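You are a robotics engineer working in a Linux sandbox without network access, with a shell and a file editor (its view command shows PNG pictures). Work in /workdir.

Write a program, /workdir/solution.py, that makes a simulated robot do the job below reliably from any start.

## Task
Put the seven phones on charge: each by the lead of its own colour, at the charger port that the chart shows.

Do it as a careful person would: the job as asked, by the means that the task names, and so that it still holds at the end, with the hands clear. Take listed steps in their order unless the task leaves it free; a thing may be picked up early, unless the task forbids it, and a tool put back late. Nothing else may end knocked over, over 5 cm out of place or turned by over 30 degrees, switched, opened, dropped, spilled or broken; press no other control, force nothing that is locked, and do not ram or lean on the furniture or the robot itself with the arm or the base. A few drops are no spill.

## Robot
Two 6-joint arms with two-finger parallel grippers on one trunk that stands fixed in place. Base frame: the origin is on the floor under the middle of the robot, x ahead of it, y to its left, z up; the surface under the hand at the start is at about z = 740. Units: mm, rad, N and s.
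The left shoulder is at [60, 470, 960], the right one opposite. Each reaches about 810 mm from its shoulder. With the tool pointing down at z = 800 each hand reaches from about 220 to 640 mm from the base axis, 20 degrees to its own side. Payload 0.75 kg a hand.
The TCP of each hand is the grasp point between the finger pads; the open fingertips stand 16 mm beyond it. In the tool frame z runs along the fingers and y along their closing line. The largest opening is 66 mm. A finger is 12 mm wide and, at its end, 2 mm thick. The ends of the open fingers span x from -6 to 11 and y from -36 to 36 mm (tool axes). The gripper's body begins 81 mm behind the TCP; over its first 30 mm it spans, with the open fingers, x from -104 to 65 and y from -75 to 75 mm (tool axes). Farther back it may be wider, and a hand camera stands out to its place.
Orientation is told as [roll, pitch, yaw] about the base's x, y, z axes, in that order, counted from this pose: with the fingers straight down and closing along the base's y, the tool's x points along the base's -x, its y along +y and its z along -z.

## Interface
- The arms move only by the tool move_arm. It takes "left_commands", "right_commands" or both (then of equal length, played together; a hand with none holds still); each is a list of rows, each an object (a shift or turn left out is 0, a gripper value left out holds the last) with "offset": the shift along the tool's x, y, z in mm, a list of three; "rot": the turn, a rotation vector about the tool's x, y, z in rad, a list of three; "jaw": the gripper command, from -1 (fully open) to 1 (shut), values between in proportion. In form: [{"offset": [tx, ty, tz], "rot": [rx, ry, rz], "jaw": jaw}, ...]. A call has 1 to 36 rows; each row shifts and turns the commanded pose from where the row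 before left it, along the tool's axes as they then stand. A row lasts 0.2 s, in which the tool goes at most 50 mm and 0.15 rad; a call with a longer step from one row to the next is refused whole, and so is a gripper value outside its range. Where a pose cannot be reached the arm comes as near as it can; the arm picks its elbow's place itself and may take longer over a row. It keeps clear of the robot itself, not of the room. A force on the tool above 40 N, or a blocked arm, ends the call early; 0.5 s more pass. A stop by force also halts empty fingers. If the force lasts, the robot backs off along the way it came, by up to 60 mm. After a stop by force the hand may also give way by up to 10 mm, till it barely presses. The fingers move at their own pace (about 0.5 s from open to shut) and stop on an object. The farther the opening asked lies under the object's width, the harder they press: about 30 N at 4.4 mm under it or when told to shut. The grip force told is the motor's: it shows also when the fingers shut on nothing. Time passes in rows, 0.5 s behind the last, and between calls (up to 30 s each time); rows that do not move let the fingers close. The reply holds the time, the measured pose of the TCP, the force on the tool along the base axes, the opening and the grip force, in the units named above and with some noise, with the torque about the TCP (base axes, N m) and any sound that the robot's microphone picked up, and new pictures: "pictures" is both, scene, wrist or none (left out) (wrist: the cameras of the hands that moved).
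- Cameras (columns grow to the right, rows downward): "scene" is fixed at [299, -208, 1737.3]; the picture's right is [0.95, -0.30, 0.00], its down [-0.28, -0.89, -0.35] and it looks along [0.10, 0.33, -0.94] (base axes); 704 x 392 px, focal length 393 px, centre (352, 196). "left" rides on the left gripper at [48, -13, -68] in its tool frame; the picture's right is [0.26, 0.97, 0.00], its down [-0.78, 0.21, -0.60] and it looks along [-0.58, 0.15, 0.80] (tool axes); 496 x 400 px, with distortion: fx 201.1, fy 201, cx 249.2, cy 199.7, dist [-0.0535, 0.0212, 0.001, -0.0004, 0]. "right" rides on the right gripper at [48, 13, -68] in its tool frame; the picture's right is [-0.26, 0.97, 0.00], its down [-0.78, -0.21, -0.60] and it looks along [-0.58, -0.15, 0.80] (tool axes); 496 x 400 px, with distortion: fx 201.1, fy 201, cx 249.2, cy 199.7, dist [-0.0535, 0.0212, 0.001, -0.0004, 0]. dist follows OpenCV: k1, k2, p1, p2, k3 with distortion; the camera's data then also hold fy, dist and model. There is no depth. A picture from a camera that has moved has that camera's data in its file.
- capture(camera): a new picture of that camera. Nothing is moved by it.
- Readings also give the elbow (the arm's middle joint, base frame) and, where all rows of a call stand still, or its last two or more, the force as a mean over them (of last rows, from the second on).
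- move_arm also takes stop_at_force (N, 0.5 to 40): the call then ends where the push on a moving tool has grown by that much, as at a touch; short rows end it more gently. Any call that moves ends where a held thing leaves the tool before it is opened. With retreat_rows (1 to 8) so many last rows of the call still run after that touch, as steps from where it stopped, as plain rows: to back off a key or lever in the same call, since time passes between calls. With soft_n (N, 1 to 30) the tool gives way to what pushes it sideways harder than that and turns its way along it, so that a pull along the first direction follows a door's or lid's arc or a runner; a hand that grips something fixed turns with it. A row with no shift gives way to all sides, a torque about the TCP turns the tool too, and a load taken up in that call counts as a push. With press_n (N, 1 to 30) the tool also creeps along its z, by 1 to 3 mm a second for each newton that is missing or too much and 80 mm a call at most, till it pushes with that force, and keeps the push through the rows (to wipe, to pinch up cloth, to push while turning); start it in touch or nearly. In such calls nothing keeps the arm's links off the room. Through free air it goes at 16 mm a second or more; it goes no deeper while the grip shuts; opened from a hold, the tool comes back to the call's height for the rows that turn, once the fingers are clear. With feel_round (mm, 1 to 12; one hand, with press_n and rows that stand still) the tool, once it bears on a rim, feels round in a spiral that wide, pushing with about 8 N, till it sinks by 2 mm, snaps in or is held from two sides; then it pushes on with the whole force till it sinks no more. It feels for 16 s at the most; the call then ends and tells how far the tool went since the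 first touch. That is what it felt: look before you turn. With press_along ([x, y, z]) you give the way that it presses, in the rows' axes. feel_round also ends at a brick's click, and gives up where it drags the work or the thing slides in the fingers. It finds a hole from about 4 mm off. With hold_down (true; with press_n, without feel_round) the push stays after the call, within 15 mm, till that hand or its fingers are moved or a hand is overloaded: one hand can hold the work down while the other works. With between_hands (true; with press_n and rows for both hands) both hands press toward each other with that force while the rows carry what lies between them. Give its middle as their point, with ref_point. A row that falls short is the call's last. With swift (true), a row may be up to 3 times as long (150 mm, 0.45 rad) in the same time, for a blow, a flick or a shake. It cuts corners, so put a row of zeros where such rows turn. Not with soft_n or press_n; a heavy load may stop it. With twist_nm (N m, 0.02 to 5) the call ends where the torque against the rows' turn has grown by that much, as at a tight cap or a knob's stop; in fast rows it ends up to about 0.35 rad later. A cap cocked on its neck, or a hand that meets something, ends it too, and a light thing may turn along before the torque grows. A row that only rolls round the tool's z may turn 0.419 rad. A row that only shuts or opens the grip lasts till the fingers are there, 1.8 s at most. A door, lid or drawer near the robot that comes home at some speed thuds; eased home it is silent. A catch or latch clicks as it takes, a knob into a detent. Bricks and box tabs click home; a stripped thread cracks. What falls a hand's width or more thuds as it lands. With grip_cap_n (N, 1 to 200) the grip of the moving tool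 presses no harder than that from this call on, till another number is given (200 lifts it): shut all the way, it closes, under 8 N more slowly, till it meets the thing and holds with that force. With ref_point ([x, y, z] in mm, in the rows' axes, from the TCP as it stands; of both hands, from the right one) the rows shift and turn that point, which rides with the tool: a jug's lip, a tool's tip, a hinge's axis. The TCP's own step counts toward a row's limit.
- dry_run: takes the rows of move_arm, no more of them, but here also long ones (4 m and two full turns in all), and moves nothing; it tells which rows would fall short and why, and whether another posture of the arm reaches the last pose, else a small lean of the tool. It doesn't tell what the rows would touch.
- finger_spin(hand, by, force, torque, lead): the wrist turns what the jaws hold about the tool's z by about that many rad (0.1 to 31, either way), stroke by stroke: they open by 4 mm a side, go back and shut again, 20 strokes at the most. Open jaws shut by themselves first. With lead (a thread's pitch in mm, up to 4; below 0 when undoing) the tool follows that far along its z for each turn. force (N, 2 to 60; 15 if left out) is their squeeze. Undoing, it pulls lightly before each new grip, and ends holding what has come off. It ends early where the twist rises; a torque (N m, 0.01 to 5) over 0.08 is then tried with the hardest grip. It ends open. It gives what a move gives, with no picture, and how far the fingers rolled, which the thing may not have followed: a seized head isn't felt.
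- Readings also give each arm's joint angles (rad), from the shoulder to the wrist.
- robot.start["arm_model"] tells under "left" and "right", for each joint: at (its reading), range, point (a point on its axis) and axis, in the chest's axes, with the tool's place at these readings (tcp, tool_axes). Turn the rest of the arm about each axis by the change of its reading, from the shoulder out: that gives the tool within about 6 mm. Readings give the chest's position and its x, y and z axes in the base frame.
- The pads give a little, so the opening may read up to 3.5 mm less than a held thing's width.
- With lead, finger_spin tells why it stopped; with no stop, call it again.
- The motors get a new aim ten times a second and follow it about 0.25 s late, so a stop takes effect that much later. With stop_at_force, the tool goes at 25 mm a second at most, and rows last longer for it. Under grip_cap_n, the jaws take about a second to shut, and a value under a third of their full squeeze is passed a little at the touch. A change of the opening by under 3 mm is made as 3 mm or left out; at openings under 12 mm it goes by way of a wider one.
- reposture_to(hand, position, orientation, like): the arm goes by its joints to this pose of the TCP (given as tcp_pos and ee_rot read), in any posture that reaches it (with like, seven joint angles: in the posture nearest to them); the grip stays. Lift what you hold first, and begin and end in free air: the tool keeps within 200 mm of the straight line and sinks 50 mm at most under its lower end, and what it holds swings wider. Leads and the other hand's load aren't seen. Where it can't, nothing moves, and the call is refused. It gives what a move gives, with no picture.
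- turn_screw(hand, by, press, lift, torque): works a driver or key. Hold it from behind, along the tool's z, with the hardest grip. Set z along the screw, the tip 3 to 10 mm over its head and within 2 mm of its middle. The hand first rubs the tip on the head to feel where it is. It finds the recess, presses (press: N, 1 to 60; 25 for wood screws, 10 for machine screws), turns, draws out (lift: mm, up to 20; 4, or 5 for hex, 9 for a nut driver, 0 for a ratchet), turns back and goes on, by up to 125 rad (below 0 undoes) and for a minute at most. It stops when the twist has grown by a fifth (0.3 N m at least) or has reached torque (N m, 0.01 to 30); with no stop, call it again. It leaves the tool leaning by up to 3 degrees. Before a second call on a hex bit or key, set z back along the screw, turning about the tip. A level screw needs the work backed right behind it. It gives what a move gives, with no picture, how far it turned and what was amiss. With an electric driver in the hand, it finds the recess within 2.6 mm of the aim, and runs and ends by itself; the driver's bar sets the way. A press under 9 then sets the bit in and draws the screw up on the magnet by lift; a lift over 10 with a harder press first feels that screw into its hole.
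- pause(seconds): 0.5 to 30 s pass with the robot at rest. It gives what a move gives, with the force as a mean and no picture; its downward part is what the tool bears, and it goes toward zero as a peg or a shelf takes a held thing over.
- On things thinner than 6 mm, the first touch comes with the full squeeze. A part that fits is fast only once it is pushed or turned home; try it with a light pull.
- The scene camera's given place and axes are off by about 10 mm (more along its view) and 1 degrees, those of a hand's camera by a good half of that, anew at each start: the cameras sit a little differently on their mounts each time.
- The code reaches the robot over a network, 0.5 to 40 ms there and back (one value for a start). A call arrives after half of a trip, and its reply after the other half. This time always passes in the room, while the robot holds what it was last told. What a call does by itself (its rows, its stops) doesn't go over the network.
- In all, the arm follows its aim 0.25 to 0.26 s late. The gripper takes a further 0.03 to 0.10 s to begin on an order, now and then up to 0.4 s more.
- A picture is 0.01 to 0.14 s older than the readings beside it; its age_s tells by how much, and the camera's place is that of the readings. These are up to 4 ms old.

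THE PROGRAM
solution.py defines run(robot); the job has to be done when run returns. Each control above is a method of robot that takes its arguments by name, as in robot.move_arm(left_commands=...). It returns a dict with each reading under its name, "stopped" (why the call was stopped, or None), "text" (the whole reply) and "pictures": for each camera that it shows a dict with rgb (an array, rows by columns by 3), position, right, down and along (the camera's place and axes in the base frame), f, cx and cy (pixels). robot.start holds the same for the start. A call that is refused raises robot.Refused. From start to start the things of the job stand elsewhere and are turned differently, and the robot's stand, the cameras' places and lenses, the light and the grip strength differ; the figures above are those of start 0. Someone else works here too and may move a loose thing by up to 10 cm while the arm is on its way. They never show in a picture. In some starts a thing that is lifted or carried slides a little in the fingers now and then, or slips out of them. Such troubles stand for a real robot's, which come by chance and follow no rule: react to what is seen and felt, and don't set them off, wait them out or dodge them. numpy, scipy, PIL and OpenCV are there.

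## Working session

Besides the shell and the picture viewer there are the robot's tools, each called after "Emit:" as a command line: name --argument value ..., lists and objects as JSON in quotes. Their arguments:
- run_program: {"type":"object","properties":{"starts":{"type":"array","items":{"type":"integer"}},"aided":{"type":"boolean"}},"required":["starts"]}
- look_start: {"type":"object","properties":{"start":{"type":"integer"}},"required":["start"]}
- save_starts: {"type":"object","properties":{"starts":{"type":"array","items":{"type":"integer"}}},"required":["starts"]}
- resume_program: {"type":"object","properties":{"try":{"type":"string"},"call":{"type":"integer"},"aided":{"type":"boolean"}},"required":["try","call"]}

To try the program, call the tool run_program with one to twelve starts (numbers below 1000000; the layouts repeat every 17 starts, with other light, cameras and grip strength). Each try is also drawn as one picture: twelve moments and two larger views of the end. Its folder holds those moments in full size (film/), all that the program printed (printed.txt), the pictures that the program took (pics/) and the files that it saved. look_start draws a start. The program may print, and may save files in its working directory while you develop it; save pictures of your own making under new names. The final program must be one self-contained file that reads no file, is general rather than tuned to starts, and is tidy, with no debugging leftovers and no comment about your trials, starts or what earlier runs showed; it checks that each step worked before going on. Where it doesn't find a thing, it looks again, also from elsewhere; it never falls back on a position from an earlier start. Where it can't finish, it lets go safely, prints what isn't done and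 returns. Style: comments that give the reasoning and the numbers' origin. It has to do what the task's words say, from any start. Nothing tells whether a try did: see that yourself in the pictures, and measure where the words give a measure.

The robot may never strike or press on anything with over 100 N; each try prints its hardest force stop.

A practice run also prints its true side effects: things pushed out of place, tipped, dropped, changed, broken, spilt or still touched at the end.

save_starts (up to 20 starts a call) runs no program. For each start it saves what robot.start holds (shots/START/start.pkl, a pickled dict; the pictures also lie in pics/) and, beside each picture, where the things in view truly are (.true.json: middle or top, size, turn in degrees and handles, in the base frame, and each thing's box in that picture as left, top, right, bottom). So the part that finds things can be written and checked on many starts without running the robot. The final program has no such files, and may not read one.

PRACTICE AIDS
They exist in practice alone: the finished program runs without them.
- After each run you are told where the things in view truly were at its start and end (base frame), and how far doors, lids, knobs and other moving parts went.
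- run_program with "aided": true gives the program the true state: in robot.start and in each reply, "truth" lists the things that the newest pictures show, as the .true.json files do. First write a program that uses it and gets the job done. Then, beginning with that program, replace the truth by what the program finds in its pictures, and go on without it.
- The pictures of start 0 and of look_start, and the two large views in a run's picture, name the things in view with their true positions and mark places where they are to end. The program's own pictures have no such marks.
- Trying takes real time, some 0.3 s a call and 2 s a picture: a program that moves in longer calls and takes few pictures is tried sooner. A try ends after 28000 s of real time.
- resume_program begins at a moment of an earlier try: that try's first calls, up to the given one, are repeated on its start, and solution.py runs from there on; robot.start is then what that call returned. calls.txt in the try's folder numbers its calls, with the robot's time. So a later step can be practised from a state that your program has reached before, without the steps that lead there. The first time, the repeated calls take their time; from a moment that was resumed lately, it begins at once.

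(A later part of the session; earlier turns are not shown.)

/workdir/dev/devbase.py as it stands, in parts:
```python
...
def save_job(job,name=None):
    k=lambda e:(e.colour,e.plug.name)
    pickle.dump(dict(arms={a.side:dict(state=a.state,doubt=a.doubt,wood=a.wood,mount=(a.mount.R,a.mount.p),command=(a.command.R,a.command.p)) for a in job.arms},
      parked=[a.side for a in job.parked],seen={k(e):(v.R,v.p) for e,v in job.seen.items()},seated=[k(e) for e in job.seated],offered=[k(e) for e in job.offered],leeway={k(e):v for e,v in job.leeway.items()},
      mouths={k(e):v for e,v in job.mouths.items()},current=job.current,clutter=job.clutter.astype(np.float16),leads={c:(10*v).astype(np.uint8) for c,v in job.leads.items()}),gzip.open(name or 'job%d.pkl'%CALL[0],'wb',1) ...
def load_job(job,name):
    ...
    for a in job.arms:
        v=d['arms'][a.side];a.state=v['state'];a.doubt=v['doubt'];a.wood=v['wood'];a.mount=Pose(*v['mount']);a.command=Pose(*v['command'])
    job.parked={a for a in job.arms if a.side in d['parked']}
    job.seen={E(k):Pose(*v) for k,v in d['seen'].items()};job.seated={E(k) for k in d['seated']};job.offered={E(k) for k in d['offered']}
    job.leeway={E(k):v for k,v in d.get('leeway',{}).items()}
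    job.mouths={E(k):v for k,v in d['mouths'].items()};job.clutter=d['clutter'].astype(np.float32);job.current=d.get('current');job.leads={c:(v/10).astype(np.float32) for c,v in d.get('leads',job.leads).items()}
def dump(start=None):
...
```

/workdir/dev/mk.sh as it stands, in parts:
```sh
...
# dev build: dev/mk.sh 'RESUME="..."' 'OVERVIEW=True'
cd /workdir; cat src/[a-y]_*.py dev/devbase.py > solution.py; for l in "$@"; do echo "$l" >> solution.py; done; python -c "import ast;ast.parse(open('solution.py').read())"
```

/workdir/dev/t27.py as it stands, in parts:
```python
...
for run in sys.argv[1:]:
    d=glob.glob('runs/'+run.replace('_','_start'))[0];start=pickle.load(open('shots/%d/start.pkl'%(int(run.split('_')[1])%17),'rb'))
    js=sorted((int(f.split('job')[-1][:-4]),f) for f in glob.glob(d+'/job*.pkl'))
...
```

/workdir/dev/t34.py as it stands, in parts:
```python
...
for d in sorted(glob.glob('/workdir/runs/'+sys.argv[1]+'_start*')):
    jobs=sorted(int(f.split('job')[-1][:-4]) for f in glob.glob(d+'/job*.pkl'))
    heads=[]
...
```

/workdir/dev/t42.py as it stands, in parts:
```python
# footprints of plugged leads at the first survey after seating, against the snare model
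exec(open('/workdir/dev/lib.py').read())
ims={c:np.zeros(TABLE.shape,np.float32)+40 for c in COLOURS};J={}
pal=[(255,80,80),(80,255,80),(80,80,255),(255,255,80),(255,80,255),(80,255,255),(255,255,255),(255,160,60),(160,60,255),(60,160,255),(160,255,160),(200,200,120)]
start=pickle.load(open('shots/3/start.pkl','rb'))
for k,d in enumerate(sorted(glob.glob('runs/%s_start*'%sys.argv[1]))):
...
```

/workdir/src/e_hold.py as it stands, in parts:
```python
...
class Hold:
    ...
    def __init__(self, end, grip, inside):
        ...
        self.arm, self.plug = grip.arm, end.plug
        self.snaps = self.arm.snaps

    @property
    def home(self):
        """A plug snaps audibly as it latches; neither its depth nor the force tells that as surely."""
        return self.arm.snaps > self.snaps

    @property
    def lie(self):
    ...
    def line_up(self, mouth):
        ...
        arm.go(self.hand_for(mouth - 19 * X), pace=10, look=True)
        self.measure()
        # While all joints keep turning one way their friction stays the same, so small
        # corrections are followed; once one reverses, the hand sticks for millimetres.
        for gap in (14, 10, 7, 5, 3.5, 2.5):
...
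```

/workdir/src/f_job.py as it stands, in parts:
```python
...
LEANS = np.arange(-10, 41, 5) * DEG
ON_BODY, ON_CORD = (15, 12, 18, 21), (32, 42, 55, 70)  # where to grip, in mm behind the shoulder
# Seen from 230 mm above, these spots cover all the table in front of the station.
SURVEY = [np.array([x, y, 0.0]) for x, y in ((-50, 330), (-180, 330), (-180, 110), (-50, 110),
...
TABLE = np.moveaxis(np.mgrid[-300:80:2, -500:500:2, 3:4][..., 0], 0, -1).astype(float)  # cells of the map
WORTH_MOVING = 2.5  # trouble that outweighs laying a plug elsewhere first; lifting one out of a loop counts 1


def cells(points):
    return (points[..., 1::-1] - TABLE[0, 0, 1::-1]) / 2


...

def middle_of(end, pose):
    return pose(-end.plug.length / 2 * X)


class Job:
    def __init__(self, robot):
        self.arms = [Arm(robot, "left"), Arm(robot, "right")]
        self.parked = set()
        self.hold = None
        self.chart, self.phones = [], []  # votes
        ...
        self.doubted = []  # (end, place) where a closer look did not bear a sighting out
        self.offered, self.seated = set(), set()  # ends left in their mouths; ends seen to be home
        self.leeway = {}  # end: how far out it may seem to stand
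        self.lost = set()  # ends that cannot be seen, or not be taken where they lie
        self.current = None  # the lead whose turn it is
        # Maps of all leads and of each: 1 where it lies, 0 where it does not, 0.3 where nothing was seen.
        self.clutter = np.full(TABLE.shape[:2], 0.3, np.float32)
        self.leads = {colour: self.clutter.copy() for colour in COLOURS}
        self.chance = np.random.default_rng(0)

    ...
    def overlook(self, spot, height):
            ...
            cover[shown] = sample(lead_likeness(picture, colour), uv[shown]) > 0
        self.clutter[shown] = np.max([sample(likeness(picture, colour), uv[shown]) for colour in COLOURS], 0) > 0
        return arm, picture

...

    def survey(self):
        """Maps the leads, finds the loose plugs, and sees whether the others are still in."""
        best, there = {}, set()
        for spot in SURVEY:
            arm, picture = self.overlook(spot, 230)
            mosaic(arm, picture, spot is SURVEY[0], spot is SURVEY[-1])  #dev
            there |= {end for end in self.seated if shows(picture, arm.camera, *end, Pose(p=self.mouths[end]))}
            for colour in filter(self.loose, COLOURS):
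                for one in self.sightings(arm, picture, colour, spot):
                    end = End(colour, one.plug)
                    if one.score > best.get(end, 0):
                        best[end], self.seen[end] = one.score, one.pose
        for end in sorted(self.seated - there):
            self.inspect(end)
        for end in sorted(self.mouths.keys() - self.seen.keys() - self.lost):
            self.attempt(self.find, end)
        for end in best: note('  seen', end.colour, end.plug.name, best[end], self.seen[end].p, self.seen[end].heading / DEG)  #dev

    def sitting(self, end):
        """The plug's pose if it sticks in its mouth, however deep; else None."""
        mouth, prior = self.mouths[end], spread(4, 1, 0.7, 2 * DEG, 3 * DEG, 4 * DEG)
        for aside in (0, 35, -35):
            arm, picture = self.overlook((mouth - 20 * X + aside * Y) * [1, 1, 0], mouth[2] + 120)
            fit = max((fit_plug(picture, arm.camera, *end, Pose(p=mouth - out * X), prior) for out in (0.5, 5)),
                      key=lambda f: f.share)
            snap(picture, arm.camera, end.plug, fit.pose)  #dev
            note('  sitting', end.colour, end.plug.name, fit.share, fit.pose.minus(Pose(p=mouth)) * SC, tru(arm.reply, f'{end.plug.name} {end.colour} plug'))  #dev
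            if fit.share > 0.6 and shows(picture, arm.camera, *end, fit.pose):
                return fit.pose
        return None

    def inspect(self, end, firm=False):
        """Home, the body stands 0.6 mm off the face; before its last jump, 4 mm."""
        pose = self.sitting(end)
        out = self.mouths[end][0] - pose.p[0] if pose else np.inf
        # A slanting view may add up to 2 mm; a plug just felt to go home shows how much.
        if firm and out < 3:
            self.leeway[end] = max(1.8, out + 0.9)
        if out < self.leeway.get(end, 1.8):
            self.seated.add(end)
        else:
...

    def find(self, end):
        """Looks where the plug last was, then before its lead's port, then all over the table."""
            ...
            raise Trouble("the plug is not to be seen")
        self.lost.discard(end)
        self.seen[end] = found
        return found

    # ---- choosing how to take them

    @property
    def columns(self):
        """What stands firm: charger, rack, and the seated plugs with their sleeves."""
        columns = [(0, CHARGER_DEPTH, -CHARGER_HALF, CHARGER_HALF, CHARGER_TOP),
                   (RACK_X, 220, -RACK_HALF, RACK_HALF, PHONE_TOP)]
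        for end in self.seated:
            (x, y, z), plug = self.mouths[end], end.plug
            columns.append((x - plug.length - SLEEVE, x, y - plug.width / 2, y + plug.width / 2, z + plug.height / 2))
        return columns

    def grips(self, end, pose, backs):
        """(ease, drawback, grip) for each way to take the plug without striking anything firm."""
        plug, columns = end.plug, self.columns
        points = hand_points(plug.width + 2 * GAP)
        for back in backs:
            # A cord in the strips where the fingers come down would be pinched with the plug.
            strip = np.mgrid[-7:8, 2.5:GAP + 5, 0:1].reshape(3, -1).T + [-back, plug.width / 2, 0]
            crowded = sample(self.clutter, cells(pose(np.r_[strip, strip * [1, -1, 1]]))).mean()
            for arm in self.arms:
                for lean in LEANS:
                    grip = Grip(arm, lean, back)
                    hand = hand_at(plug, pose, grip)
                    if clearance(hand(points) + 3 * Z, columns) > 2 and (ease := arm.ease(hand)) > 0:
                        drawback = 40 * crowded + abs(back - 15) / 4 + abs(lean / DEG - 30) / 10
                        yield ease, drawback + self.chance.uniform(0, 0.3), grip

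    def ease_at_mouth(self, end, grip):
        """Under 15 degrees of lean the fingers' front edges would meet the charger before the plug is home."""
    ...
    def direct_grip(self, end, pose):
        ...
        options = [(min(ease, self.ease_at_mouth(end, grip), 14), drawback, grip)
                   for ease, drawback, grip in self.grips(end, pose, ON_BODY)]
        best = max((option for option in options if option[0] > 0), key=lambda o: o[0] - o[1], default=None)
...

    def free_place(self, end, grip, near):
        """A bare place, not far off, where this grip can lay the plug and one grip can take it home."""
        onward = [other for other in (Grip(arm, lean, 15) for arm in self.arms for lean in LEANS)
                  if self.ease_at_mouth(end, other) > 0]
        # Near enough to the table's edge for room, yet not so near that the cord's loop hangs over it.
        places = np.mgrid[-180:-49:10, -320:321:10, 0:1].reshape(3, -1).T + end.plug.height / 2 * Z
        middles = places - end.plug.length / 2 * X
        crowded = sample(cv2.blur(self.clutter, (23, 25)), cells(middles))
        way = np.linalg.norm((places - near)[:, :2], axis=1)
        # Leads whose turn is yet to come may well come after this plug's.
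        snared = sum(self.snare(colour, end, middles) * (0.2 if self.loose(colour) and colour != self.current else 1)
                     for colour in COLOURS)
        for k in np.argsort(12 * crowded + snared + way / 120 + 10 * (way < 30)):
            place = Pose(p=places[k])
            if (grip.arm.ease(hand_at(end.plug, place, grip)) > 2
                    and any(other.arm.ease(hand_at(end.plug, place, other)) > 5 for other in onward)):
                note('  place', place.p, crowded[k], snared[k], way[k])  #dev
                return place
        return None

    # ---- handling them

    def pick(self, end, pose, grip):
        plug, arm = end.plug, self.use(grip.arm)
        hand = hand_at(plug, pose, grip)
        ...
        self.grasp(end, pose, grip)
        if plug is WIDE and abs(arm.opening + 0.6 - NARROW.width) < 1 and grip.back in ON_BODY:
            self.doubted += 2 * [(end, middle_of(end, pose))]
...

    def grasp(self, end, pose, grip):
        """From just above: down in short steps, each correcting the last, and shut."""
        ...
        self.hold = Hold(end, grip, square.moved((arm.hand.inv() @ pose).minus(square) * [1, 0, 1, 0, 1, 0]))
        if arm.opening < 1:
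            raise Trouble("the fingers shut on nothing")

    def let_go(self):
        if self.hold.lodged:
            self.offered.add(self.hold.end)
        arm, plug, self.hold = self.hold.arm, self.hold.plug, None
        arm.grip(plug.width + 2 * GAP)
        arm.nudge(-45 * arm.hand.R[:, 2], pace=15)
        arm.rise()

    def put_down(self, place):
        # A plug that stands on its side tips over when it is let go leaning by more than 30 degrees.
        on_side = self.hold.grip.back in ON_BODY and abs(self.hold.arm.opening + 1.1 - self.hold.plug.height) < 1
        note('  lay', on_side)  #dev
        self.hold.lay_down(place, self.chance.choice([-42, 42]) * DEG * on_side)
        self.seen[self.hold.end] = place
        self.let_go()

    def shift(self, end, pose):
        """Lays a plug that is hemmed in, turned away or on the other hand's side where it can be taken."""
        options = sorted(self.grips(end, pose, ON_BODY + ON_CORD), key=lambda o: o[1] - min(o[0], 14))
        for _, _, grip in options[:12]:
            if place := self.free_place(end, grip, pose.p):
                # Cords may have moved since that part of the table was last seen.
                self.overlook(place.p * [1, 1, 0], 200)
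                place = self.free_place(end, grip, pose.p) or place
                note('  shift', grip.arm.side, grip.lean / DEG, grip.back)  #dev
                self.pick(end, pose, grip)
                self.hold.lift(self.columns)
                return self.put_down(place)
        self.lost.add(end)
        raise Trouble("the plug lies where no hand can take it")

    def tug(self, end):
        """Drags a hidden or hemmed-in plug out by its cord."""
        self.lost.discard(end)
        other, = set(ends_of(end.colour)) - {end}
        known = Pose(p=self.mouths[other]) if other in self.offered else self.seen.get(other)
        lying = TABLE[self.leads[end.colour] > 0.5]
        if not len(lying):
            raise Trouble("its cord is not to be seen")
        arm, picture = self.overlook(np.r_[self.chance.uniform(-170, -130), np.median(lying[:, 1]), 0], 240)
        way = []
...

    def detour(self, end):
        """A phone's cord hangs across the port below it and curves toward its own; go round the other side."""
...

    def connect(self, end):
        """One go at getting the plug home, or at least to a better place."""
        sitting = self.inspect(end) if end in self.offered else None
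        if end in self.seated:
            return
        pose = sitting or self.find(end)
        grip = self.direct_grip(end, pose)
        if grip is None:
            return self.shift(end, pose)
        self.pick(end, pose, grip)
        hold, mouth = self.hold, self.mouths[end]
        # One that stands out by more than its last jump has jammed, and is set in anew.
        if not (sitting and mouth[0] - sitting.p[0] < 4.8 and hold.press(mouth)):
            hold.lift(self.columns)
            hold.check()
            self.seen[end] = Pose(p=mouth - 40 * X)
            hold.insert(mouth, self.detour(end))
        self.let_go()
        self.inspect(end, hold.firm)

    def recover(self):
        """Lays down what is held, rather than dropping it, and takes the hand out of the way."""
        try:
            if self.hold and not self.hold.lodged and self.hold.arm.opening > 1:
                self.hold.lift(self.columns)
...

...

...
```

```bash
cd /workdir; python - <<'E'
p='src/e_hold.py';s=open(p).read()
s=s.replace('''        self.snaps = self.arm.snaps

''','''        self.snaps = np.inf  # how many had been heard when this plug came to its mouth

''',1)
s=s.replace('''        self.measure()
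        # The mouth's chamfer''','''        self.measure()
        self.snaps = arm.snaps
        # The mouth's chamfer''',1)
open(p,'w').write(s)

p='src/f_job.py';s=open(p).read()
def rep(a,b):
    global s
    assert a in s,a
    s=s.replace(a,b,1)
def span(a,b,new):
    global s
    i=s.index(a);j=s.index(b,i) if b else len(s);s=s[:i]+new+s[j:]
rep('''ON_BODY, ON_CORD = (15, 12, 18, 21), (32, 42, 55, 70)  # where to grip, in mm behind the shoulder
''','''BACKS = (15, 12, 18, 21)  # where to grip a plug's body, in mm behind the shoulder
''')
span('WORTH_MOVING =','\n\ndef cells','''COMPASS = np.stack([np.cos(np.arange(24) * 15 * DEG), np.sin(np.arange(24) * 15 * DEG), np.zeros(24)], -1)
''')
rep('''def middle_of(end, pose):
    return pose(-end.plug.length / 2 * X)
''','''def middle_of(end, pose):
    return pose(-end.plug.length / 2 * X)


def under(cover, pose, behind, ahead, near, far):
    """What a map holds, at every millimetre, in two strips on either side of a plug's axis."""
    strip = np.mgrid[behind:ahead, near:far, 0:1].reshape(3, -1).T
    return sample(cover, cells(Pose(turn(pose.heading * Z), pose.p)(np.r_[strip, strip * [1, -1, 1]])))
''')
rep('''        self.offered, self.seated = set(), set()  # ends left in their mouths; ends seen to be home
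        self.leeway = {}  # end: how far out it may seem to stand
''','''        self.seated = set()  # ends heard to latch
        self.popped = Counter()  # end: how often it was taken to be the one that was heard to come out
        self.unlatched = set()  # ends that came out, but may still stick in their mouths
        self.drags = Counter()  # end: how often it was dragged since it was last lifted
''')
rep('''        # Maps of all leads and of each: 1 where it lies, 0 where it does not, 0.3 where nothing was seen.
        self.clutter = np.full(TABLE.shape[:2], 0.3, np.float32)
        self.leads = {colour: self.clutter.copy() for colour in COLOURS}
''','''        # A map of each lead: 1 where it lies, 0 where it does not, 0.1 where nothing was seen.
        self.leads = {colour: np.full(TABLE.shape[:2], 0.1, np.float32) for colour in COLOURS}
''')
rep('''        self.clutter[shown] = np.max([sample(likeness(picture, colour), uv[shown]) for colour in COLOURS], 0) > 0
''','')
span('    def survey(self):','    def find(self, end):','''    def survey(self):
        """Maps the leads and finds the loose plugs."""
        best = {}
        for spot in SURVEY:
            arm, picture = self.overlook(spot, 230)
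            mosaic(arm, picture, spot is SURVEY[0], spot is SURVEY[-1])  #dev
            for colour in filter(self.loose, COLOURS):
                for one in self.sightings(arm, picture, colour, spot):
                    end = End(colour, one.plug)
                    if one.score > best.get(end, 0):
                        best[end], self.seen[end] = one.score, one.pose
        for end in sorted(self.mouths.keys() - self.seen.keys() - self.lost):
            self.attempt(self.find, end)
        for end in best: note('  seen', end.colour, end.plug.name, best[end], self.seen[end].p, self.seen[end].heading / DEG)  #dev

    def sitting(self, end):
        """How far the plug stands out of its mouth, and its pose if that can be made out."""
        mouth, prior, out = self.mouths[end], spread(4, 1, 0.7, 2 * DEG, 3 * DEG, 4 * DEG), np.inf
        for aside in (0, 35, -35):
            arm, picture = self.overlook((mouth - 20 * X + aside * Y) * [1, 1, 0], mouth[2] + 120)
            fit = max((fit_plug(picture, arm.camera, *end, Pose(p=mouth - gap * X), prior) for gap in (0.5, 5)),
                      key=lambda f: f.share)
            snap(picture, arm.camera, end.plug, fit.pose)  #dev
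            note('  sitting', end.colour, end.plug.name, fit.share, fit.pose.minus(Pose(p=mouth)) * SC, tru(arm.reply, f'{end.plug.name} {end.colour} plug'))  #dev
            if fit.share > 0.6 and shows(picture, arm.camera, *end, fit.pose):
                return mouth[0] - fit.pose.p[0], fit.pose
            if shows(picture, arm.camera, *end, Pose(p=mouth)):
                out = 2.5  # halfway between latched and not
        return out, None

    def unseat(self, end):
        note('UNSEAT', end.colour, end.plug.name)  #dev
        self.seated.remove(end)
        self.unlatched.add(end)

    def audit(self):
        """Finds out which plugs it was that were heard to pop out."""
        missing = sum(arm.pops for arm in self.arms) - sum(self.popped.values())
        hand = min(self.arms, key=lambda arm: arm in self.parked).hand.p
        outs = {}
        # Latched, a body stands 0.6 mm off the face, else at least 4 mm; a slanting view may add 2 mm.
        for end in sorted(self.seated, key=lambda end: (end.colour != self.current, abs(self.mouths[end] - hand)[1])):
            if sum(out > 3.2 for out in outs.values()) < missing:
                outs[end] = self.sitting(end)[0] - 0.7 * self.popped[end]
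        for end in sorted(outs, key=outs.get, reverse=True)[:missing]:
            self.popped[end] += 1
            self.unseat(end)

    def review(self):
        """A last look at every mouth, in case a plug has left one unheard."""
        for end in sorted(self.seated, key=lambda end: self.mouths[end][1]):
            if self.sitting(end)[0] > 4:
                self.unseat(end)

''')
rep('''        self.lost.discard(end)
        self.seen[end] = found
        return found
''','''        self.lost.discard(end)
        self.seen[end] = found
        # Only a view from straight above tells which cords lie over the plug and which beside it.
        if np.linalg.norm((middle_of(end, found) - spot)[:2]) > 35:
            self.overlook(middle_of(end, found) * [1, 1, 0], 170)
        return found

    def follow_cord(self, end, pose):
        """The cord's way from this plug on or, with no pose, from where the cord last shows."""
        def traced_from(plug, pose):
            return trace_cord(picture, arm.camera, end.colour, pose(-(plug.length + SLEEVE) * X),
                              pose.heading + np.arange(160, 201, 10) * DEG)

        if pose:
            arm, picture = self.overlook(np.maximum(pose(-110 * X) * [1, 1, 0], [-190, -400, 0]), 200)
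            way = traced_from(end.plug, pose)[:30]
            traced(picture, arm.camera, way)  #dev
            self.overlook(middle_of(end, pose) * [1, 1, 0], 170)
            return way
        lying = TABLE[self.leads[end.colour] > 0.5]
        if not len(lying):
            raise Trouble("its cord is not to be seen")
        arm, picture = self.overlook(np.r_[self.chance.uniform(-170, -130), np.median(lying[:, 1]), 0], 240)
        other, = set(ends_of(end.colour)) - {end}
        way = traced_from(other.plug, self.seen[other]) if other in self.seen else []
        if len(way) < 25:
            way = trace_cord(picture, arm.camera, end.colour, self.chance.choice(lying), np.arange(0, 360, 10) * DEG)
        traced(picture, arm.camera, way)  #dev
        # A grip in the half next to the lost end leaves slack toward the other one.
        return way[:len(way) // 2:-1]
''')
span('    def grips(self, end, pose, backs):','    def ease_at_mouth','''    def foreign(self, end, pose=None, way=()):
        """A map of all but this plug and its cord's way: 1 for leads that are plugged in, 0.5 for the others."""
        own = np.zeros(TABLE.shape[:2], np.uint8)
        if len(way):
            cv2.polylines(own, [cells(way).round().astype(np.int32)], False, 1, 5)
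        if pose:
            x, y, _ = np.moveaxis(Pose(turn(pose.heading * Z), pose.p).inv()(TABLE), -1, 0)
            behind = -x - end.plug.length
            # Colour bleeds by 3 mm, and behind its sleeve the cord may already curve.
            half = np.where(behind < 4, end.plug.width / 2 + 3.5, 4.5 + 0.3 * np.maximum(behind - SLEEVE, 0))
            own |= (x < end.plug.tongue + 3) & (behind < 35) & (abs(y) < half)
        maps = {**self.leads, end.colour: self.leads[end.colour] * (1 - own)}
        if (wide := End(end.colour, WIDE)) in self.seated:
            # Right over a plug of its own colour, the cord from the port does not show.
            maps[end.colour][(abs(TABLE[..., 1] - self.mouths[wide][1]) < 2.1) & (TABLE[..., 0] > -56)] = 1
        return np.max([cover * (1 if len(self.loose(colour)) < 2 else 0.5) for colour, cover in maps.items()], 0)

    def hemmed(self, end, pose):
        """Whether lifting the plug would take along a cord that lies on it or comes between the fingers."""
        foreign, plug = self.foreign(end, pose), end.plug
        between = (under(foreign, pose, -38, 0, 0.5, plug.width / 2 + GAP + 1) > 0.6).sum()
        on_top = (under(foreign, pose, 2 - plug.length, -2, 0.5, plug.width / 2 - 2) > 0.3).sum()
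        note('  hemmed', between, on_top)  #dev
        return max(between, on_top) > 16  # square mm: a piece of cord as long as it is thick

    def grips(self, plug, pose, foreign):
        """(ease, drawback, grip) for each way to take a plug or a spot of cord without striking anything firm."""
        points, columns = np.r_[hand_points(plug.width + 2 * GAP), hand_points(plug.width - 4)], self.columns
        # Only upright fingers reach a cord on the table with their whole edge.
        backs, liked = ((0,), 0) if plug is BARE else (BACKS, 30)
        for back in backs:
            # A cord in the strips where the fingers come down would be pinched too.
            crowded = under(foreign, pose, -back - 7, 8 - back, plug.width / 2 + 1.5, plug.width / 2 + GAP + 4).mean()
            for arm in self.arms:
                for lean in LEANS:
                    grip = Grip(arm, lean, back)
                    hand = hand_at(plug, pose, grip)
                    if clearance(hand(points) + 3 * Z, columns) > 2 and (ease := arm.ease(hand)) > 0:
                        drawback = 60 * crowded + abs(back - backs[0]) / 4 + abs(lean / DEG - liked) / 10
                        yield ease, drawback + self.chance.uniform(0, 0.3), grip

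''')
rep('in self.grips(end, pose, ON_BODY)]','in self.grips(end.plug, pose, self.foreign(end, pose))]')
span('    def free_place(self','    # ---- handling them','''    def free_place(self, end, grip, near):
        """A bare place, not far off, where this grip can lay the plug and one grip can take it home."""
        onward = [other for other in (Grip(arm, lean, 15) for arm in self.arms for lean in LEANS)
                  if self.ease_at_mouth(end, other) > 0]
        # Any farther back, most of the cord would hang over the table's edge.
        places = np.mgrid[-180:-49:10, -320:321:10, 0:1].reshape(3, -1).T + end.plug.height / 2 * Z
        middles = places - end.plug.length / 2 * X
        crowded = sample(cv2.blur(self.foreign(end, self.seen[end]), (23, 29)), cells(middles - 5 * X))
        way = np.linalg.norm((places - near)[:, :2], axis=1)
        snared = self.snared(end, middles)
        costs = 25 * crowded + 4 * snared + way / 120 + 10 * (way < 30)
        for other in set(self.loose(end.colour)) & self.seen.keys() - {end}:
            # Laid across its own lead's other leg, a plug twists the cord and is rolled over by it.
            apart = (places[:, 1] - self.seen[other].p[1]) * np.sign(near[1] - self.seen[other].p[1])
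            costs += 3 * np.clip((30 - apart) / 20, 0, 1)
        for k in np.argsort(costs):
            place = Pose(p=places[k])
            if (grip.arm.ease(hand_at(end.plug, place, grip)) > 2
                    and any(other.arm.ease(hand_at(end.plug, place, other)) > 5 for other in onward)):
                note('  place', place.p, costs[k], crowded[k], snared[k], way[k])  #dev
                return place
        return None

''')
span('''        if plug is WIDE and abs(arm.opening''','    def grasp(self','''        if not self.hold.lie:
            self.doubted += 2 * [(end, middle_of(end, pose))]
            self.let_go()
            raise Trouble("the fingers shut on something else than the plug alone")
        self.drags[end] *= grip.back < 0  #dev

''')
s=s.replace("        self.drags[end] *= grip.back < 0  #dev\n","")
span('''        if arm.opening < 1:
            raise Trouble("the fingers shut on nothing")''','    def detour(self','''
    def let_go(self):
        if self.hold.home:
            self.seated.add(self.hold.end)
            self.seen[self.hold.end] = Pose(p=self.mouths[self.hold.end])
        arm, plug, self.hold = self.hold.arm, self.hold.plug, None
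        arm.grip(plug.width + 2 * GAP)
        arm.nudge(-45 * arm.hand.R[:, 2], pace=15)
        arm.rise()

    def put_down(self, place):
        hold = self.hold
        # A low carry disturbs other leads least, but the loops of plugged ones stand off the table.
        way = np.linspace(hold.tip, place.p, 30)
        loops = cv2.dilate(self.foreign(hold.end), np.ones((31, 31)))
        height = CARRY_Z if sample(loops, cells(way)).max() > 0.6 or clearance(way, self.columns) < 15 else 22
        hold.lift(self.columns, height)
        # A plug that stands on its side tips over when it is let go leaning by more than 30 degrees.
        roll = self.chance.choice([-42, 42]) * DEG * (hold.lie in ("on edge", "on its side"))
        note('  lay', hold.lie, height, roll)  #dev
        hold.lay_down(place, height, roll)
        self.seen[hold.end] = place
        self.let_go()

    def shift(self, end, pose):
        """Lays a plug that is in the way, turned away or on the other hand's side where it can be taken."""
        options = sorted(self.grips(end.plug, pose, self.foreign(end, pose)), key=lambda o: o[1] - min(o[0], 14))
        for _, _, grip in options[:12]:
            if place := self.free_place(end, grip, pose.p):
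                # Cords may have moved since that part of the table was last seen.
                self.overlook(place.p * [1, 1, 0], 200)
                place = self.free_place(end, grip, pose.p) or place
                note('  shift', grip.arm.side, grip.lean / DEG, grip.back)  #dev
                self.pick(end, pose, grip)
                self.drags[end] = 0
                return self.put_down(place)
        self.drag(end, pose)

    def drag_options(self, end, pose, way):
        """(cost, plug or bare cord, where to take it, where to leave it, grip, where the plug then lies)"""
        foreign = self.foreign(end, pose, way)
        at_fingers, at_plug = cv2.blur(foreign, (11, 11)), cv2.blur(foreign, (17, 23))
        lies = middle_of(end, pose) if pose else way[0]
        holds = [(end.plug, pose, 0.0)] if pose else []
        for k in range(2, len(way) - 2, 2):
            along = way[k + 2] - way[k - 2]
            heading = np.arctan(along[1] / (along[0] or 1e-9))
            holds.append((BARE, Pose(turn(heading * Z), way[k]), np.linalg.norm(way[0] - lies) + 5 * k))
        lengths = np.repeat([40, 60, 85, 115], 13)
        steps, parts = lengths[:, None] * np.tile(COMPASS[6:19], (4, 1)), np.linspace(0, 1, 30)[:, None]
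        for plug, start, trailing in holds:
            spot = start(-plug.length / 2 * X)
            # The plug follows like a trailer, once the slack is taken up.
            pulled = np.linalg.norm(spot + steps - lies, axis=1) - trailing
            ends_up = lies + unit(spot + steps - lies) * pulled[:, None]
            # A cord that the fingers meet is pushed for all the rest of their way.
            ploughed = (sample(at_fingers, cells(spot + parts[..., None] * steps)) * (1 - parts)).mean(0) * lengths ** 2
            costs = (ploughed / 40 + 60 * sample(at_plug, cells(ends_up)) + 2 * self.snared(end, ends_up)
                     + (lengths + trailing) / 60 + 2 * (plug is BARE) + 30 * (pulled < (30 if pose else 55)))
            for ease, drawback, grip in self.grips(plug, start, foreign):
                for k in np.argsort(costs)[:15]:
                    goal = Pose(p=(spot + steps[k] + plug.length / 2 * X) * [1, 1, 0] + plug.height / 2 * Z)
                    yield costs[k] + drawback - min(ease, 8) / 2, plug, start, goal, grip, ends_up[k]

    def drag(self, end, pose=None):
        """Slides a plug into the open, by its body or its cord; what is not lifted hooks nothing."""
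        self.lost.discard(end)
        self.drags[end] += 1
        options = sorted(self.drag_options(end, pose, self.follow_cord(end, pose)), key=lambda option: option[0])
        for cost, plug, start, goal, grip, ends_up in options[:300]:
            arm, hand = grip.arm, hand_at(plug, goal, grip)
            if arm.ease(hand) > 0 and clearance(hand(hand_points(plug.width + 2 * GAP)), self.columns) > 2:
                break
        else:
            raise Trouble("neither it nor its cord lies where a hand can take it")
        note('  drag', cost, plug.name, start.p, start.heading / DEG, goal.p, ends_up, arm.side, grip.lean / DEG, grip.back)  #dev
        if plug is BARE:
            self.use(arm).travel(hand_at(plug, start, grip).shifted(ROAM_Z * Z), opening=plug.width + 2 * GAP)
            arm.go(hand_at(plug, start, grip).shifted(16 * Z))
            self.grasp(End(end.colour, BARE), start, grip)
        else:
            self.pick(end, start, grip)
        arm.nudge(6 * Z)
        # The joints' friction reads as up to 15 N; much more than that means that something is snagged.
        arm.go(hand.shifted(5 * Z), pace=5, stop_at_force=25)
        self.seen[end] = Pose(p=ends_up + end.plug.length / 2 * X)
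        self.let_go()

''')
span('    def connect(self, end):','    # ---- choosing what comes next','''    def connect(self, end):
        """One go at getting the plug home, or at least to a better place."""
        pose = self.sitting(end)[1] if end in self.unlatched else None
        self.unlatched.discard(end)
        if not pose:
            pose = self.find(end)
            if self.drags[end] < 2 and self.hemmed(end, pose):
                return self.drag(end, pose)
        grip = self.direct_grip(end, pose)
        if grip is None:
            return self.shift(end, pose)
        self.pick(end, pose, grip)
        self.drags[end] = 0
        self.hold.check()
        self.hold.lift(self.columns)
        self.hold.check()
        self.seen[end] = Pose(p=self.mouths[end] - 40 * X)
        self.hold.insert(self.mouths[end], self.detour(end))
        self.let_go()

    def recover(self):
        """Lays down what is held, rather than dropping it, and takes the hand out of the way."""
        hold = self.hold
        try:
            if hold and hold.plug is not BARE and not hold.home and hold.arm.opening > 0.5:
                if place := self.free_place(hold.end, hold.grip, hold.tip):
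                    self.put_down(place)
        except Trouble as trouble:
            print(f"While laying the plug down, {trouble}.")
        try:
            if self.hold:
                self.let_go()
            for arm in set(self.arms) - self.parked:
                arm.rise()
        except Trouble as trouble:
            print(f"While drawing back, {trouble}.")

''')
span('    def snare(self, colour','    def covering(self','''    def sequence(self, colour):
        """The order of a lead's two ends."""
        wide, narrow, port, phone = self.course(colour)
        # Where the ends have to swap sides the wide one goes first, or its cord would press the phone's
        # cord against the ports. Otherwise the first is the one that leaves the other farther aside.
        if (wide - narrow) * (port - phone) < 0 or (port - narrow - wide + phone) * (port - phone) > 0:
            return ends_of(colour)
        return ends_of(colour)[::-1]

    def snare(self, colour, end, places):
        """From 0 to 1: how surely a lead, once plugged in, covers a plug whose middle lies at these places."""
        wide, narrow, port, phone = self.course(colour)
        if end.colour == colour:
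            first = self.sequence(colour)[0]
            return (end != first) * np.clip((42 - abs(places[..., 1] - self.mouths[first][1])) / 15, 0, 1)
        # The springy cord settles in a loop 145 mm long, or in a curl at 115 mm where its ends have
        # swapped sides. Either ends in a bend of 30 mm radius that leans toward the phone's side.
        reach = 115 if (wide - narrow) * (port - phone) < 0 else 145
        bend = port + np.copysign(65, phone - port) + (phone - port) / 4
        hull = np.array([[50, port, 0], [-55, port, 0], [50, phone, 0], [30 - reach, bend, 0]]) @ COMPASS.T
        outside = (places @ COMPASS.T - (hull + [[5], [5], [0], [30]]).max(0)).max(-1)
        return np.clip((35 - outside) / 20, 0, 1)

    def trailed(self, end, places):
        """Where a plug's middle gets to when its lead's other end is plugged in."""
        first = self.sequence(end.colour)[0]
        if end == first or first in self.seated:
            return places
        # The cord's spring pushes it up to the charger, unless it lies well to one side.
        drawn = abs(places[..., 1:2] - self.mouths[first][1]) < 75
        return places + drawn * np.maximum(-38 - places[..., :1], 0) * X

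    def snared(self, end, places):
        """The same for all leads; those whose turn is yet to come may well come after this plug's."""
        now = [colour for colour in COLOURS if len(self.loose(colour)) < 2 or colour in (self.current, end.colour)]
        return sum((1 if colour in now else 0.2)
                   * np.maximum(self.snare(colour, end, places), 0.6 * self.snare(colour, end, self.trailed(end, places)))
                   for colour in COLOURS)

''')
rep('''                cost += min(self.snare(first, end, middle), 2 * WORTH_MOVING) + 0.35 * swept
''','''                snared = max(self.snare(first, end, place) for place in (middle, self.trailed(end, middle)))
                cost += 1.5 * snared + 0.35 * swept
''')
span('''    def sequence(self, colour):
        """The order of a lead's two ends."""
        wide, narrow, port, phone = self.course(colour)
        # Carried''',None,'''    def in_the_way(self, end):
        """Whether a loose plug would be covered once the current lead, or its first end, is plugged in."""
        middle = middle_of(end, self.seen[end])
        if end.colour != self.current:
            return self.snare(self.current, end, middle) > 0.5
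        if len(self.loose(end.colour)) < 2 or end == self.sequence(end.colour)[0]:
            return False
        plugged = [colour for colour in COLOURS if colour == end.colour or len(self.loose(colour)) < 2]
        trailed = self.trailed(end, middle)
        return max(self.snare(colour, end, trailed) - (colour != end.colour) * self.snare(colour, end, middle)
                   for colour in plugged) > 0.5

    def clear(self, end):
        pose = self.find(end)
        if self.in_the_way(end):
            (self.drag if self.hemmed(end, pose) else self.shift)(end, pose)

    def make_room(self):
        """Moves plugs that are in the way: the outer ones first, and the lead's own last."""
        middle = np.mean(self.course(self.current)[2:])
        for end in sorted(self.seen.keys() - self.seated - self.unlatched,
                          key=lambda end: (end.colour == self.current, -abs(self.seen[end].p[1] - middle))):
            for _ in range(2):
                if self.in_the_way(end):
                    save_job(self); note('===== room', end.colour, end.plug.name)  #dev
                    self.attempt(self.clear, end)
                    overview(self, self.seen[end].p[1], 'room ' + end.colour + ' ' + end.plug.name)  #dev

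    def attempt(self, action, *ends):
        """Does one thing, and tidies up if it goes wrong. Returns whether it went well."""
        try:
            action(*ends)
            return True
        except Trouble as trouble:
            note('TROUBLE', trouble)  #dev
            print("".join(f"The {plug.name} {colour} plug: " for colour, plug in ends) + f"{trouble}.")
            self.recover()
            return False

    def plug_in(self, colour):
        """Both ends go in one after the other, before other leads can bury the second."""
        self.current = colour
        self.make_room()
        for end in self.sequence(colour):
            mishaps = 0
            for _ in range(7):
                self.attempt(self.audit)
                if end in self.seated or CALL[0] > CAP: break  #dev
                #final if end in self.seated:
                #final     break
                if mishaps > 1 or mishaps and end in self.lost:
                    save_job(self); note('===== tug', end.colour, end.plug.name)  #dev
                    mishaps = 0
                    self.attempt(self.drag, end)
                else:
                    save_job(self); note('=====', end.colour, end.plug.name, time.process_time())  #dev
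                    mishaps += not self.attempt(self.connect, end)
            overview(self, self.mouths[end][1] * .5, end.colour + ' ' + end.plug.name)  #dev

    def prepare(self):
        for arm in self.arms[::-1]:
            self.calibrate(arm)
        self.read_chart()

    def work(self):
        failures = Counter()
        # Seven turns do it if all goes well; the rest are for plugs that come out again.
        for _ in range(24):
            save_job(self); note('===== survey', time.process_time())  #dev
            self.attempt(self.audit)
            self.attempt(self.survey if any(map(self.loose, COLOURS)) else self.review)
            waiting = [colour for colour in COLOURS if self.loose(colour) and failures[colour] < 3]
            if not waiting:
                return
            if CALL[0] > CAP: return  #dev
            colour = self.first_of([c for c in waiting if failures[c] == min(failures[c] for c in waiting)])
            self.plug_in(colour)
            failures[colour] += bool(self.loose(colour))
''')
open(p,'w').write(s)

p='dev/devbase.py';s=open(p).read()
rep(",command=(a.command.R,a.command.p))",",command=(a.command.R,a.command.p),pops=a.pops)")
rep("offered=[k(e) for e in job.offered],leeway={k(e):v for e,v in job.leeway.items()},","unlatched=[k(e) for e in job.unlatched],popped={k(e):v for e,v in job.popped.items()},drags={k(e):v for e,v in job.drags.items()},")
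rep("clutter=job.clutter.astype(np.float16),","")
rep("a.command=Pose(*v['command'])","a.command=Pose(*v['command']);a.pops=v.get('pops',0)")
rep(";job.offered={E(k) for k in d['offered']}",";job.unlatched={E(k) for k in d.get('unlatched',())}")
rep("    job.leeway={E(k):v for k,v in d.get('leeway',{}).items()}\n","    job.popped=Counter({E(k):v for k,v in d.get('popped',{}).items()});job.drags=Counter({E(k):v for k,v in d.get('drags',{}).items()})\n")
rep("job.clutter=d['clutter'].astype(np.float32);","")
rep("(v/10).astype(np.float32) for","np.where(v==3,.1,v/10).astype(np.float32) for")
open(p,'w').write(s)
E
grep -n "clutter\|offered\|ON_BODY\|ON_CORD\|lodged\|leeway\|WORTH\|inspect\|tug" src/*.py; dev/mk.sh; wc -l src/f_job.py
```

```text
src/e_hold.py:6:CARRY_Z = 78.0  # just clear of the phones: the higher a plug goes, the more it tugs at other leads
src/f_job.py:652:                    save_job(self); note('===== tug', end.colour, end.plug.name)  #dev
678 src/f_job.py
```

```bash
cd /workdir; python - <<'E'
p='src/f_job.py';s=open(p).read()
def rep(a,b):
    global s
    assert a in s,a
    s=s.replace(a,b,1)
rep("missing = sum(arm.pops for arm in self.arms) - sum(self.popped.values())","missing = max(len(self.seated) - sum(arm.snaps - arm.pops for arm in self.arms), 0)")
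rep('''            if hold and hold.plug is not BARE and not hold.home and hold.arm.opening > 0.5:
''','''            if hold and not hold.home and hold.arm.opening > 0.5 and (hold.tip[2] > 14 or hold.askew):
''')
rep('''        roll = self.chance.choice([-42, 42]) * DEG * (hold.lie in ("on edge", "on its side"))
''','''        roll = self.chance.choice([-42, 42]) * DEG * hold.askew
''')
open(p,'w').write(s)
p='src/e_hold.py';s=open(p).read()
rep('''    @property
    def tip(self):''','''    @property
    def askew(self):
        return self.plug is not BARE and self.lie in ("on edge", "on its side")

    @property
    def tip(self):''')
open(p,'w').write(s)
p='dev/devbase.py';s=open(p).read()
rep(",pops=a.pops)",")");rep(";a.pops=v.get('pops',0)","")
rep("current=job.current,","current=job.current,latched=sum(a.snaps-a.pops for a in job.arms),")
rep("    job.popped=Counter","    for a in job.arms: a.snaps=a.pops=0\n    job.arms[0].snaps=d.get('latched',len(job.seated))\n    job.popped=Counter")
open(p,'w').write(s)
E
cat > dev/t43.py <<'E'
# dry planning from the first survey of runs: order and pre-moves
exec(open('/workdir/dev/lib.py').read())
def note(*a): pass
def save_job(*a): pass
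for run in sys.argv[1:]:
    d=glob.glob('runs/'+run.replace('_','_start'))[0];start=pickle.load(open('shots/%d/start.pkl'%(int(run.split('_')[1])%17),'rb'))
    js=sorted((int(f.split('job')[-1][:-4]),f) for f in glob.glob(d+'/job*.pkl'))
    job=Job(Fake(start));load_job(job,js[1][1]);out=[];t=time.time()
    def erase(end):
        f=job.foreign(end,job.seen[end]);job.leads[end.colour][f<.3]=0
    def clear(end):
        pose=job.seen[end];h=job.hemmed(end,pose)
        o=sorted(job.grips(end.plug,pose,job.foreign(end,pose)),key=lambda o:o[1]-min(o[0],14))
        place=o and job.free_place(end,o[0][2],pose.p)
        out.append('(%s%s%s %d,%d>%s)'%(end.colour[0],end.plug.name[0],'!'*h,*pose.p[:2],place and '%d,%d'%tuple(place.p[:2])))
        if place:
            erase(end);job.seen[end]=place;cv2.polylines(job.leads[end.colour],[cells(place(np.array([[0,0,0],[-25,0,0]]))).astype(np.int32)],False,1,7);cv2.polylines(job.leads[end.colour],[cells(place(np.array([[0,0,0],[-125,0,0]]))).astype(np.int32)],False,1,2)
    job.clear=clear
    while w:=[c for c in COLOURS if job.loose(c)]:
        c=job.first_of(w);job.current=c;job.make_room();out.append(c.upper()[:2]+job.sequence(c)[0].plug.name[0])
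        for e in ends_of(c): job.seated.add(e);job.seen[e]=Pose(p=job.mouths[e])
        job.leads[c][:]=0
    print(run,' '.join(out),'%.0f s'%(time.time()-t))
E
python dev/t43.py 021_{0,1,2,4,5,6,7,9,10,11,12,13}
```

```text
Traceback (most recent call last):
  File "/workdir/dev/t43.py", line 20, in <module>
    c=job.first_of(w);job.current=c;job.make_room();out.append(c.upper()[:2]+job.sequence(c)[0].plug.name[0])
                                    ~~~~~~~~~~~~~^^
  File "<string>", line 1793, in make_room
  File "<string>", line 1799, in attempt
  File "/workdir/dev/t43.py", line 15, in clear
    out.append('(%s%s%s %d,%d>%s)'%(end.colour[0],end.plug.name[0],'!'*h,*pose.p[:2],place and '%d,%d'%tuple(place.p[:2])))
                                                                   ~~~^~
TypeError: can't multiply sequence by non-int of type 'numpy.bool'
```

```bash
cd /workdir; sed -i "s/'!'\*h/'!'*int(h)/" dev/t43.py; python dev/t43.py 021_{0,1,2,4,5,6,7,9,10,11,12,13}
```

```text
021_0 (yn -107,80>-140,70) (gn -11,-60>-50,-100) GRw BLw YEn REw WHw PUw ORw 1 s
021_1 (bn -150,-213>-170,-240) (bw -123,-175>-160,-170) PUn (yn -91,102>-140,70) (gn -106,-34>-150,-130) GRw BLw YEn REw WHw ORw 2 s
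021_2 (yn -110,65>-140,20) GRw REw WHw (bw -100,-166>-170,-180) (bn -99,-165>-160,-110) PUn BLw YEn ORw 8 s
021_4 (yw -31,95>-160,90) (yn -58,58>-130,20) (gn -9,-27>-160,-160) GRw (bn -112,-224>-170,-220) (bw -132,-183>-160,-170) PUn BLw YEn REw WHw ORw 5 s
021_5 (pn -21,17>-170,-60) (gn -122,-40>-150,-130) BLw PUn (ww -84,252>-120,250) (wn -72,208>-180,220) REw WHw (gw -114,5>-170,-60) YEn GRw ORw 3 s
021_6 (rn -18,84>-170,-90) REw WHw (yn -105,56>-140,50) (gn -66,-41>-150,-150) GRw (ow! -116,-243>-170,-230) PUn BLw YEn ORw 2 s
021_7 REw WHw GRw (bn -129,-206>-160,-250) PUn BLw YEn ORw 1 s
021_9 (bn -47,-176>-160,-170) (bw -18,-140>-160,-130) PUn ORw (yn -58,68>-140,50) (gn -114,-35>-180,-130) GRw BLw YEn REw WHw 3 s
021_10 (yn -71,81>-130,90) (gn -43,-39>-150,-130) GRw (pn -38,-135>-80,-270) (pw -39,-89>-170,-70) BLw YEn REw WHw ORw PUw 2 s
021_11 (bn -47,-211>-170,-200) (bw -69,-169>-150,-150) PUn (yn -68,81>-140,80) (gn -79,-20>-160,-90) GRw BLw YEn REw WHw ORw 2 s
021_12 (bn -103,-222>-180,-230) (bw -94,-177>-160,-70) PUn (gn -117,-14>-150,-130) YEn WHw (rn -143,98>-160,0) REw GRw BLw ORw 2 s
021_13 (rw -32,193>-50,280) (rn -18,149>-160,180) WHw REw (yn -89,62>-120,-10) (gn -8,-77>-160,-130) GRw (bn -118,-206>-160,-290) (bw -106,-161>-140,-140) PUn BLw YEn ORw 3 s
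```

```bash
cd /workdir; python - <<'E'
p='src/f_job.py';s=open(p).read()
a='''        now = [colour for colour in COLOURS if len(self.loose(colour)) < 2 or colour in (self.current, end.colour)]
        return sum((1 if colour in now else 0.2)
                   * np.maximum(self.snare(colour, end, places), 0.6 * self.snare(colour, end, self.trailed(end, places)))
                   for colour in COLOURS)
'''
b='''        total, trailed = 0, self.trailed(end, places)
        for colour in COLOURS:
            sure = len(self.loose(colour)) < 2 or colour in (self.current, end.colour)
            weight = 1 if sure else 0.2 * (end.colour != self.current)
            total += weight * np.maximum(self.snare(colour, end, places), 0.6 * self.snare(colour, end, trailed))
        return total
'''
assert a in s;s=s.replace(a,b).replace("4 * snared + way / 120","4 * snared + way / 90");open(p,'w').write(s)
E
python dev/t43.py 021_{0,1,2,4,5,6,7,9,10,11,12,13}
cat > dev/t44.py <<'E'
# drag choices on the hemmed cases of the dataset
__name__='x';exec(open('/workdir/dev/t41.py').read())
def note(*a): pass
start=pickle.load(open('shots/3/start.pkl','rb'));ims=[];n=0;T=[]
for d,p,cam,pose,end in items():
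    fs=glob.glob('runs/'+d['run'].replace('_','_start')+'/job*.pkl');f=max((int(f.split('job')[-1][:-4]),f) for f in fs if int(f.split('job')[-1][:-4])<d['n'])[1]
    job=Job(Fake(start));load_job(job,f);uv,shown=table_view(p,cam,TABLE,0.6);job.current=job.current or end.colour
    for c,cover in job.leads.items(): cover[shown]=sample(lead_likeness(p,c),uv[shown])>0
    job.seen[end]=pose;n+=1
    if not job.hemmed(end,pose): continue
    t=time.time()
    # trace on the map instead of a picture
    class M: pass
    way=trace_cord(p,cam,end.colour,pose(-(end.plug.length+SLEEVE)*X),pose.heading+np.arange(160,201,10)*DEG)[:30]
    o=sorted(job.drag_options(end,pose,way),key=lambda o:o[0]);ch=None
    for c in o[:300]:
        cost,plug,st,goal,grip,up=c;h=hand_at(plug,goal,grip)
        if grip.arm.ease(h)>0 and clearance(h(hand_points(plug.width+2*GAP)),job.columns)>2: ch=c;break
    T.append(time.time()-t)
    g=np.stack(np.meshgrid(np.arange(50,-150,-1.),np.arange(100,-100,-1.),[0],indexing='ij'),-1)[:,:,0]+pose.p*[1,1,0]+3*Z
    im=np.zeros(g.shape,np.uint8)+70
    for c in COLOURS: im[sample(job.leads[c],cells(g))>.5]=COLOURS[c][::-1]
    u=p.pixels(cam.inv()(g));ok=p.inside(u);im[ok]=sample(p.balanced,u)[ok][:,::-1].clip(0,255)
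    px=lambda q:(int(100-(q[1]-pose.p[1])),int(50-(q[0]-pose.p[0])))
    if ch:
        cv2.arrowedLine(im,px(st(-plug.length/2*X)),px(goal(-plug.length/2*X)),(0,0,0),1,tipLength=.15);cv2.circle(im,px(up),4,(255,255,255),1)
    cv2.putText(im,'%s:%d %s'%(d['run'][4:],d['n'],ch and '%s %.0f'%(plug.name,cost)),(2,195),0,.45,(255,255,255),1);ims.append(im)
print(n,len(ims),np.mean(T));grid(ims[:48],8)
E
python dev/t44.py
```

```text
021_0 (yn -107,80>-140,70) (gn -11,-60>-50,-100) GRw BLw YEn REw WHw PUw ORw 1 s
021_1 (bn -150,-213>-170,-240) (bw -123,-175>-160,-170) PUn (yn -91,102>-140,70) (gn -106,-34>-110,-90) GRw BLw YEn REw WHw ORw 2 s
021_2 (yn -110,65>-140,20) GRw REw WHw (bw -100,-166>-170,-180) (bn -99,-165>-160,-110) PUn BLw YEn ORw 8 s
021_4 (yw -31,95>-160,90) (yn -58,58>-130,20) (gn -9,-27>-50,-160) GRw (bn -112,-224>-170,-220) (bw -132,-183>-160,-170) PUn BLw YEn REw WHw ORw 5 s
021_5 (bn -17,-208>-50,-280) (bw -18,-161>-150,-140) PUn (ww -84,252>-120,250) (wn -72,208>-140,220) REw WHw (yn -115,40>-150,50) (gn -122,-40>-120,-90) GRw BLw YEn ORw 3 s
021_6 (rn -18,84>-50,50) REw WHw (yn -105,56>-140,50) (gn -66,-41>-110,-90) GRw (ow! -116,-243>-170,-240) PUn BLw YEn ORw 2 s
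021_7 REw WHw GRw (bn -129,-206>-160,-250) PUn BLw YEn ORw 1 s
021_9 (bn -47,-176>-160,-170) (bw -18,-140>-160,-130) PUn ORw (yn -58,68>-140,50) (gn -114,-35>-100,-90) (gn -100,-90>-130,-90) GRw BLw YEn REw WHw 4 s
021_10 (yn -71,81>-130,90) (gn -43,-39>-80,-90) GRw (pn -38,-135>-60,-160) (pw -39,-89>-170,-70) BLw YEn REw WHw PUn ORw 2 s
021_11 (bn -47,-211>-170,-200) (bw -69,-169>-150,-150) PUn (yn -68,81>-140,80) (gn -79,-20>-80,-90) GRw BLw YEn REw WHw ORw 2 s
021_12 WHw (bn -103,-222>-180,-230) (bw -94,-177>-160,-70) PUn (gn -117,-14>-150,-130) YEn (rn -143,98>-160,0) REw GRw BLw ORw 2 s
021_13 (rw -32,193>-50,280) (rn -18,149>-160,180) WHw REw (yn -89,62>-120,-10) (gn -8,-77>-50,-120) GRw (bn -118,-206>-160,-290) (bw -106,-161>-140,-140) PUn BLw YEn ORw 3 s
245 41 1.3517966851955507
```

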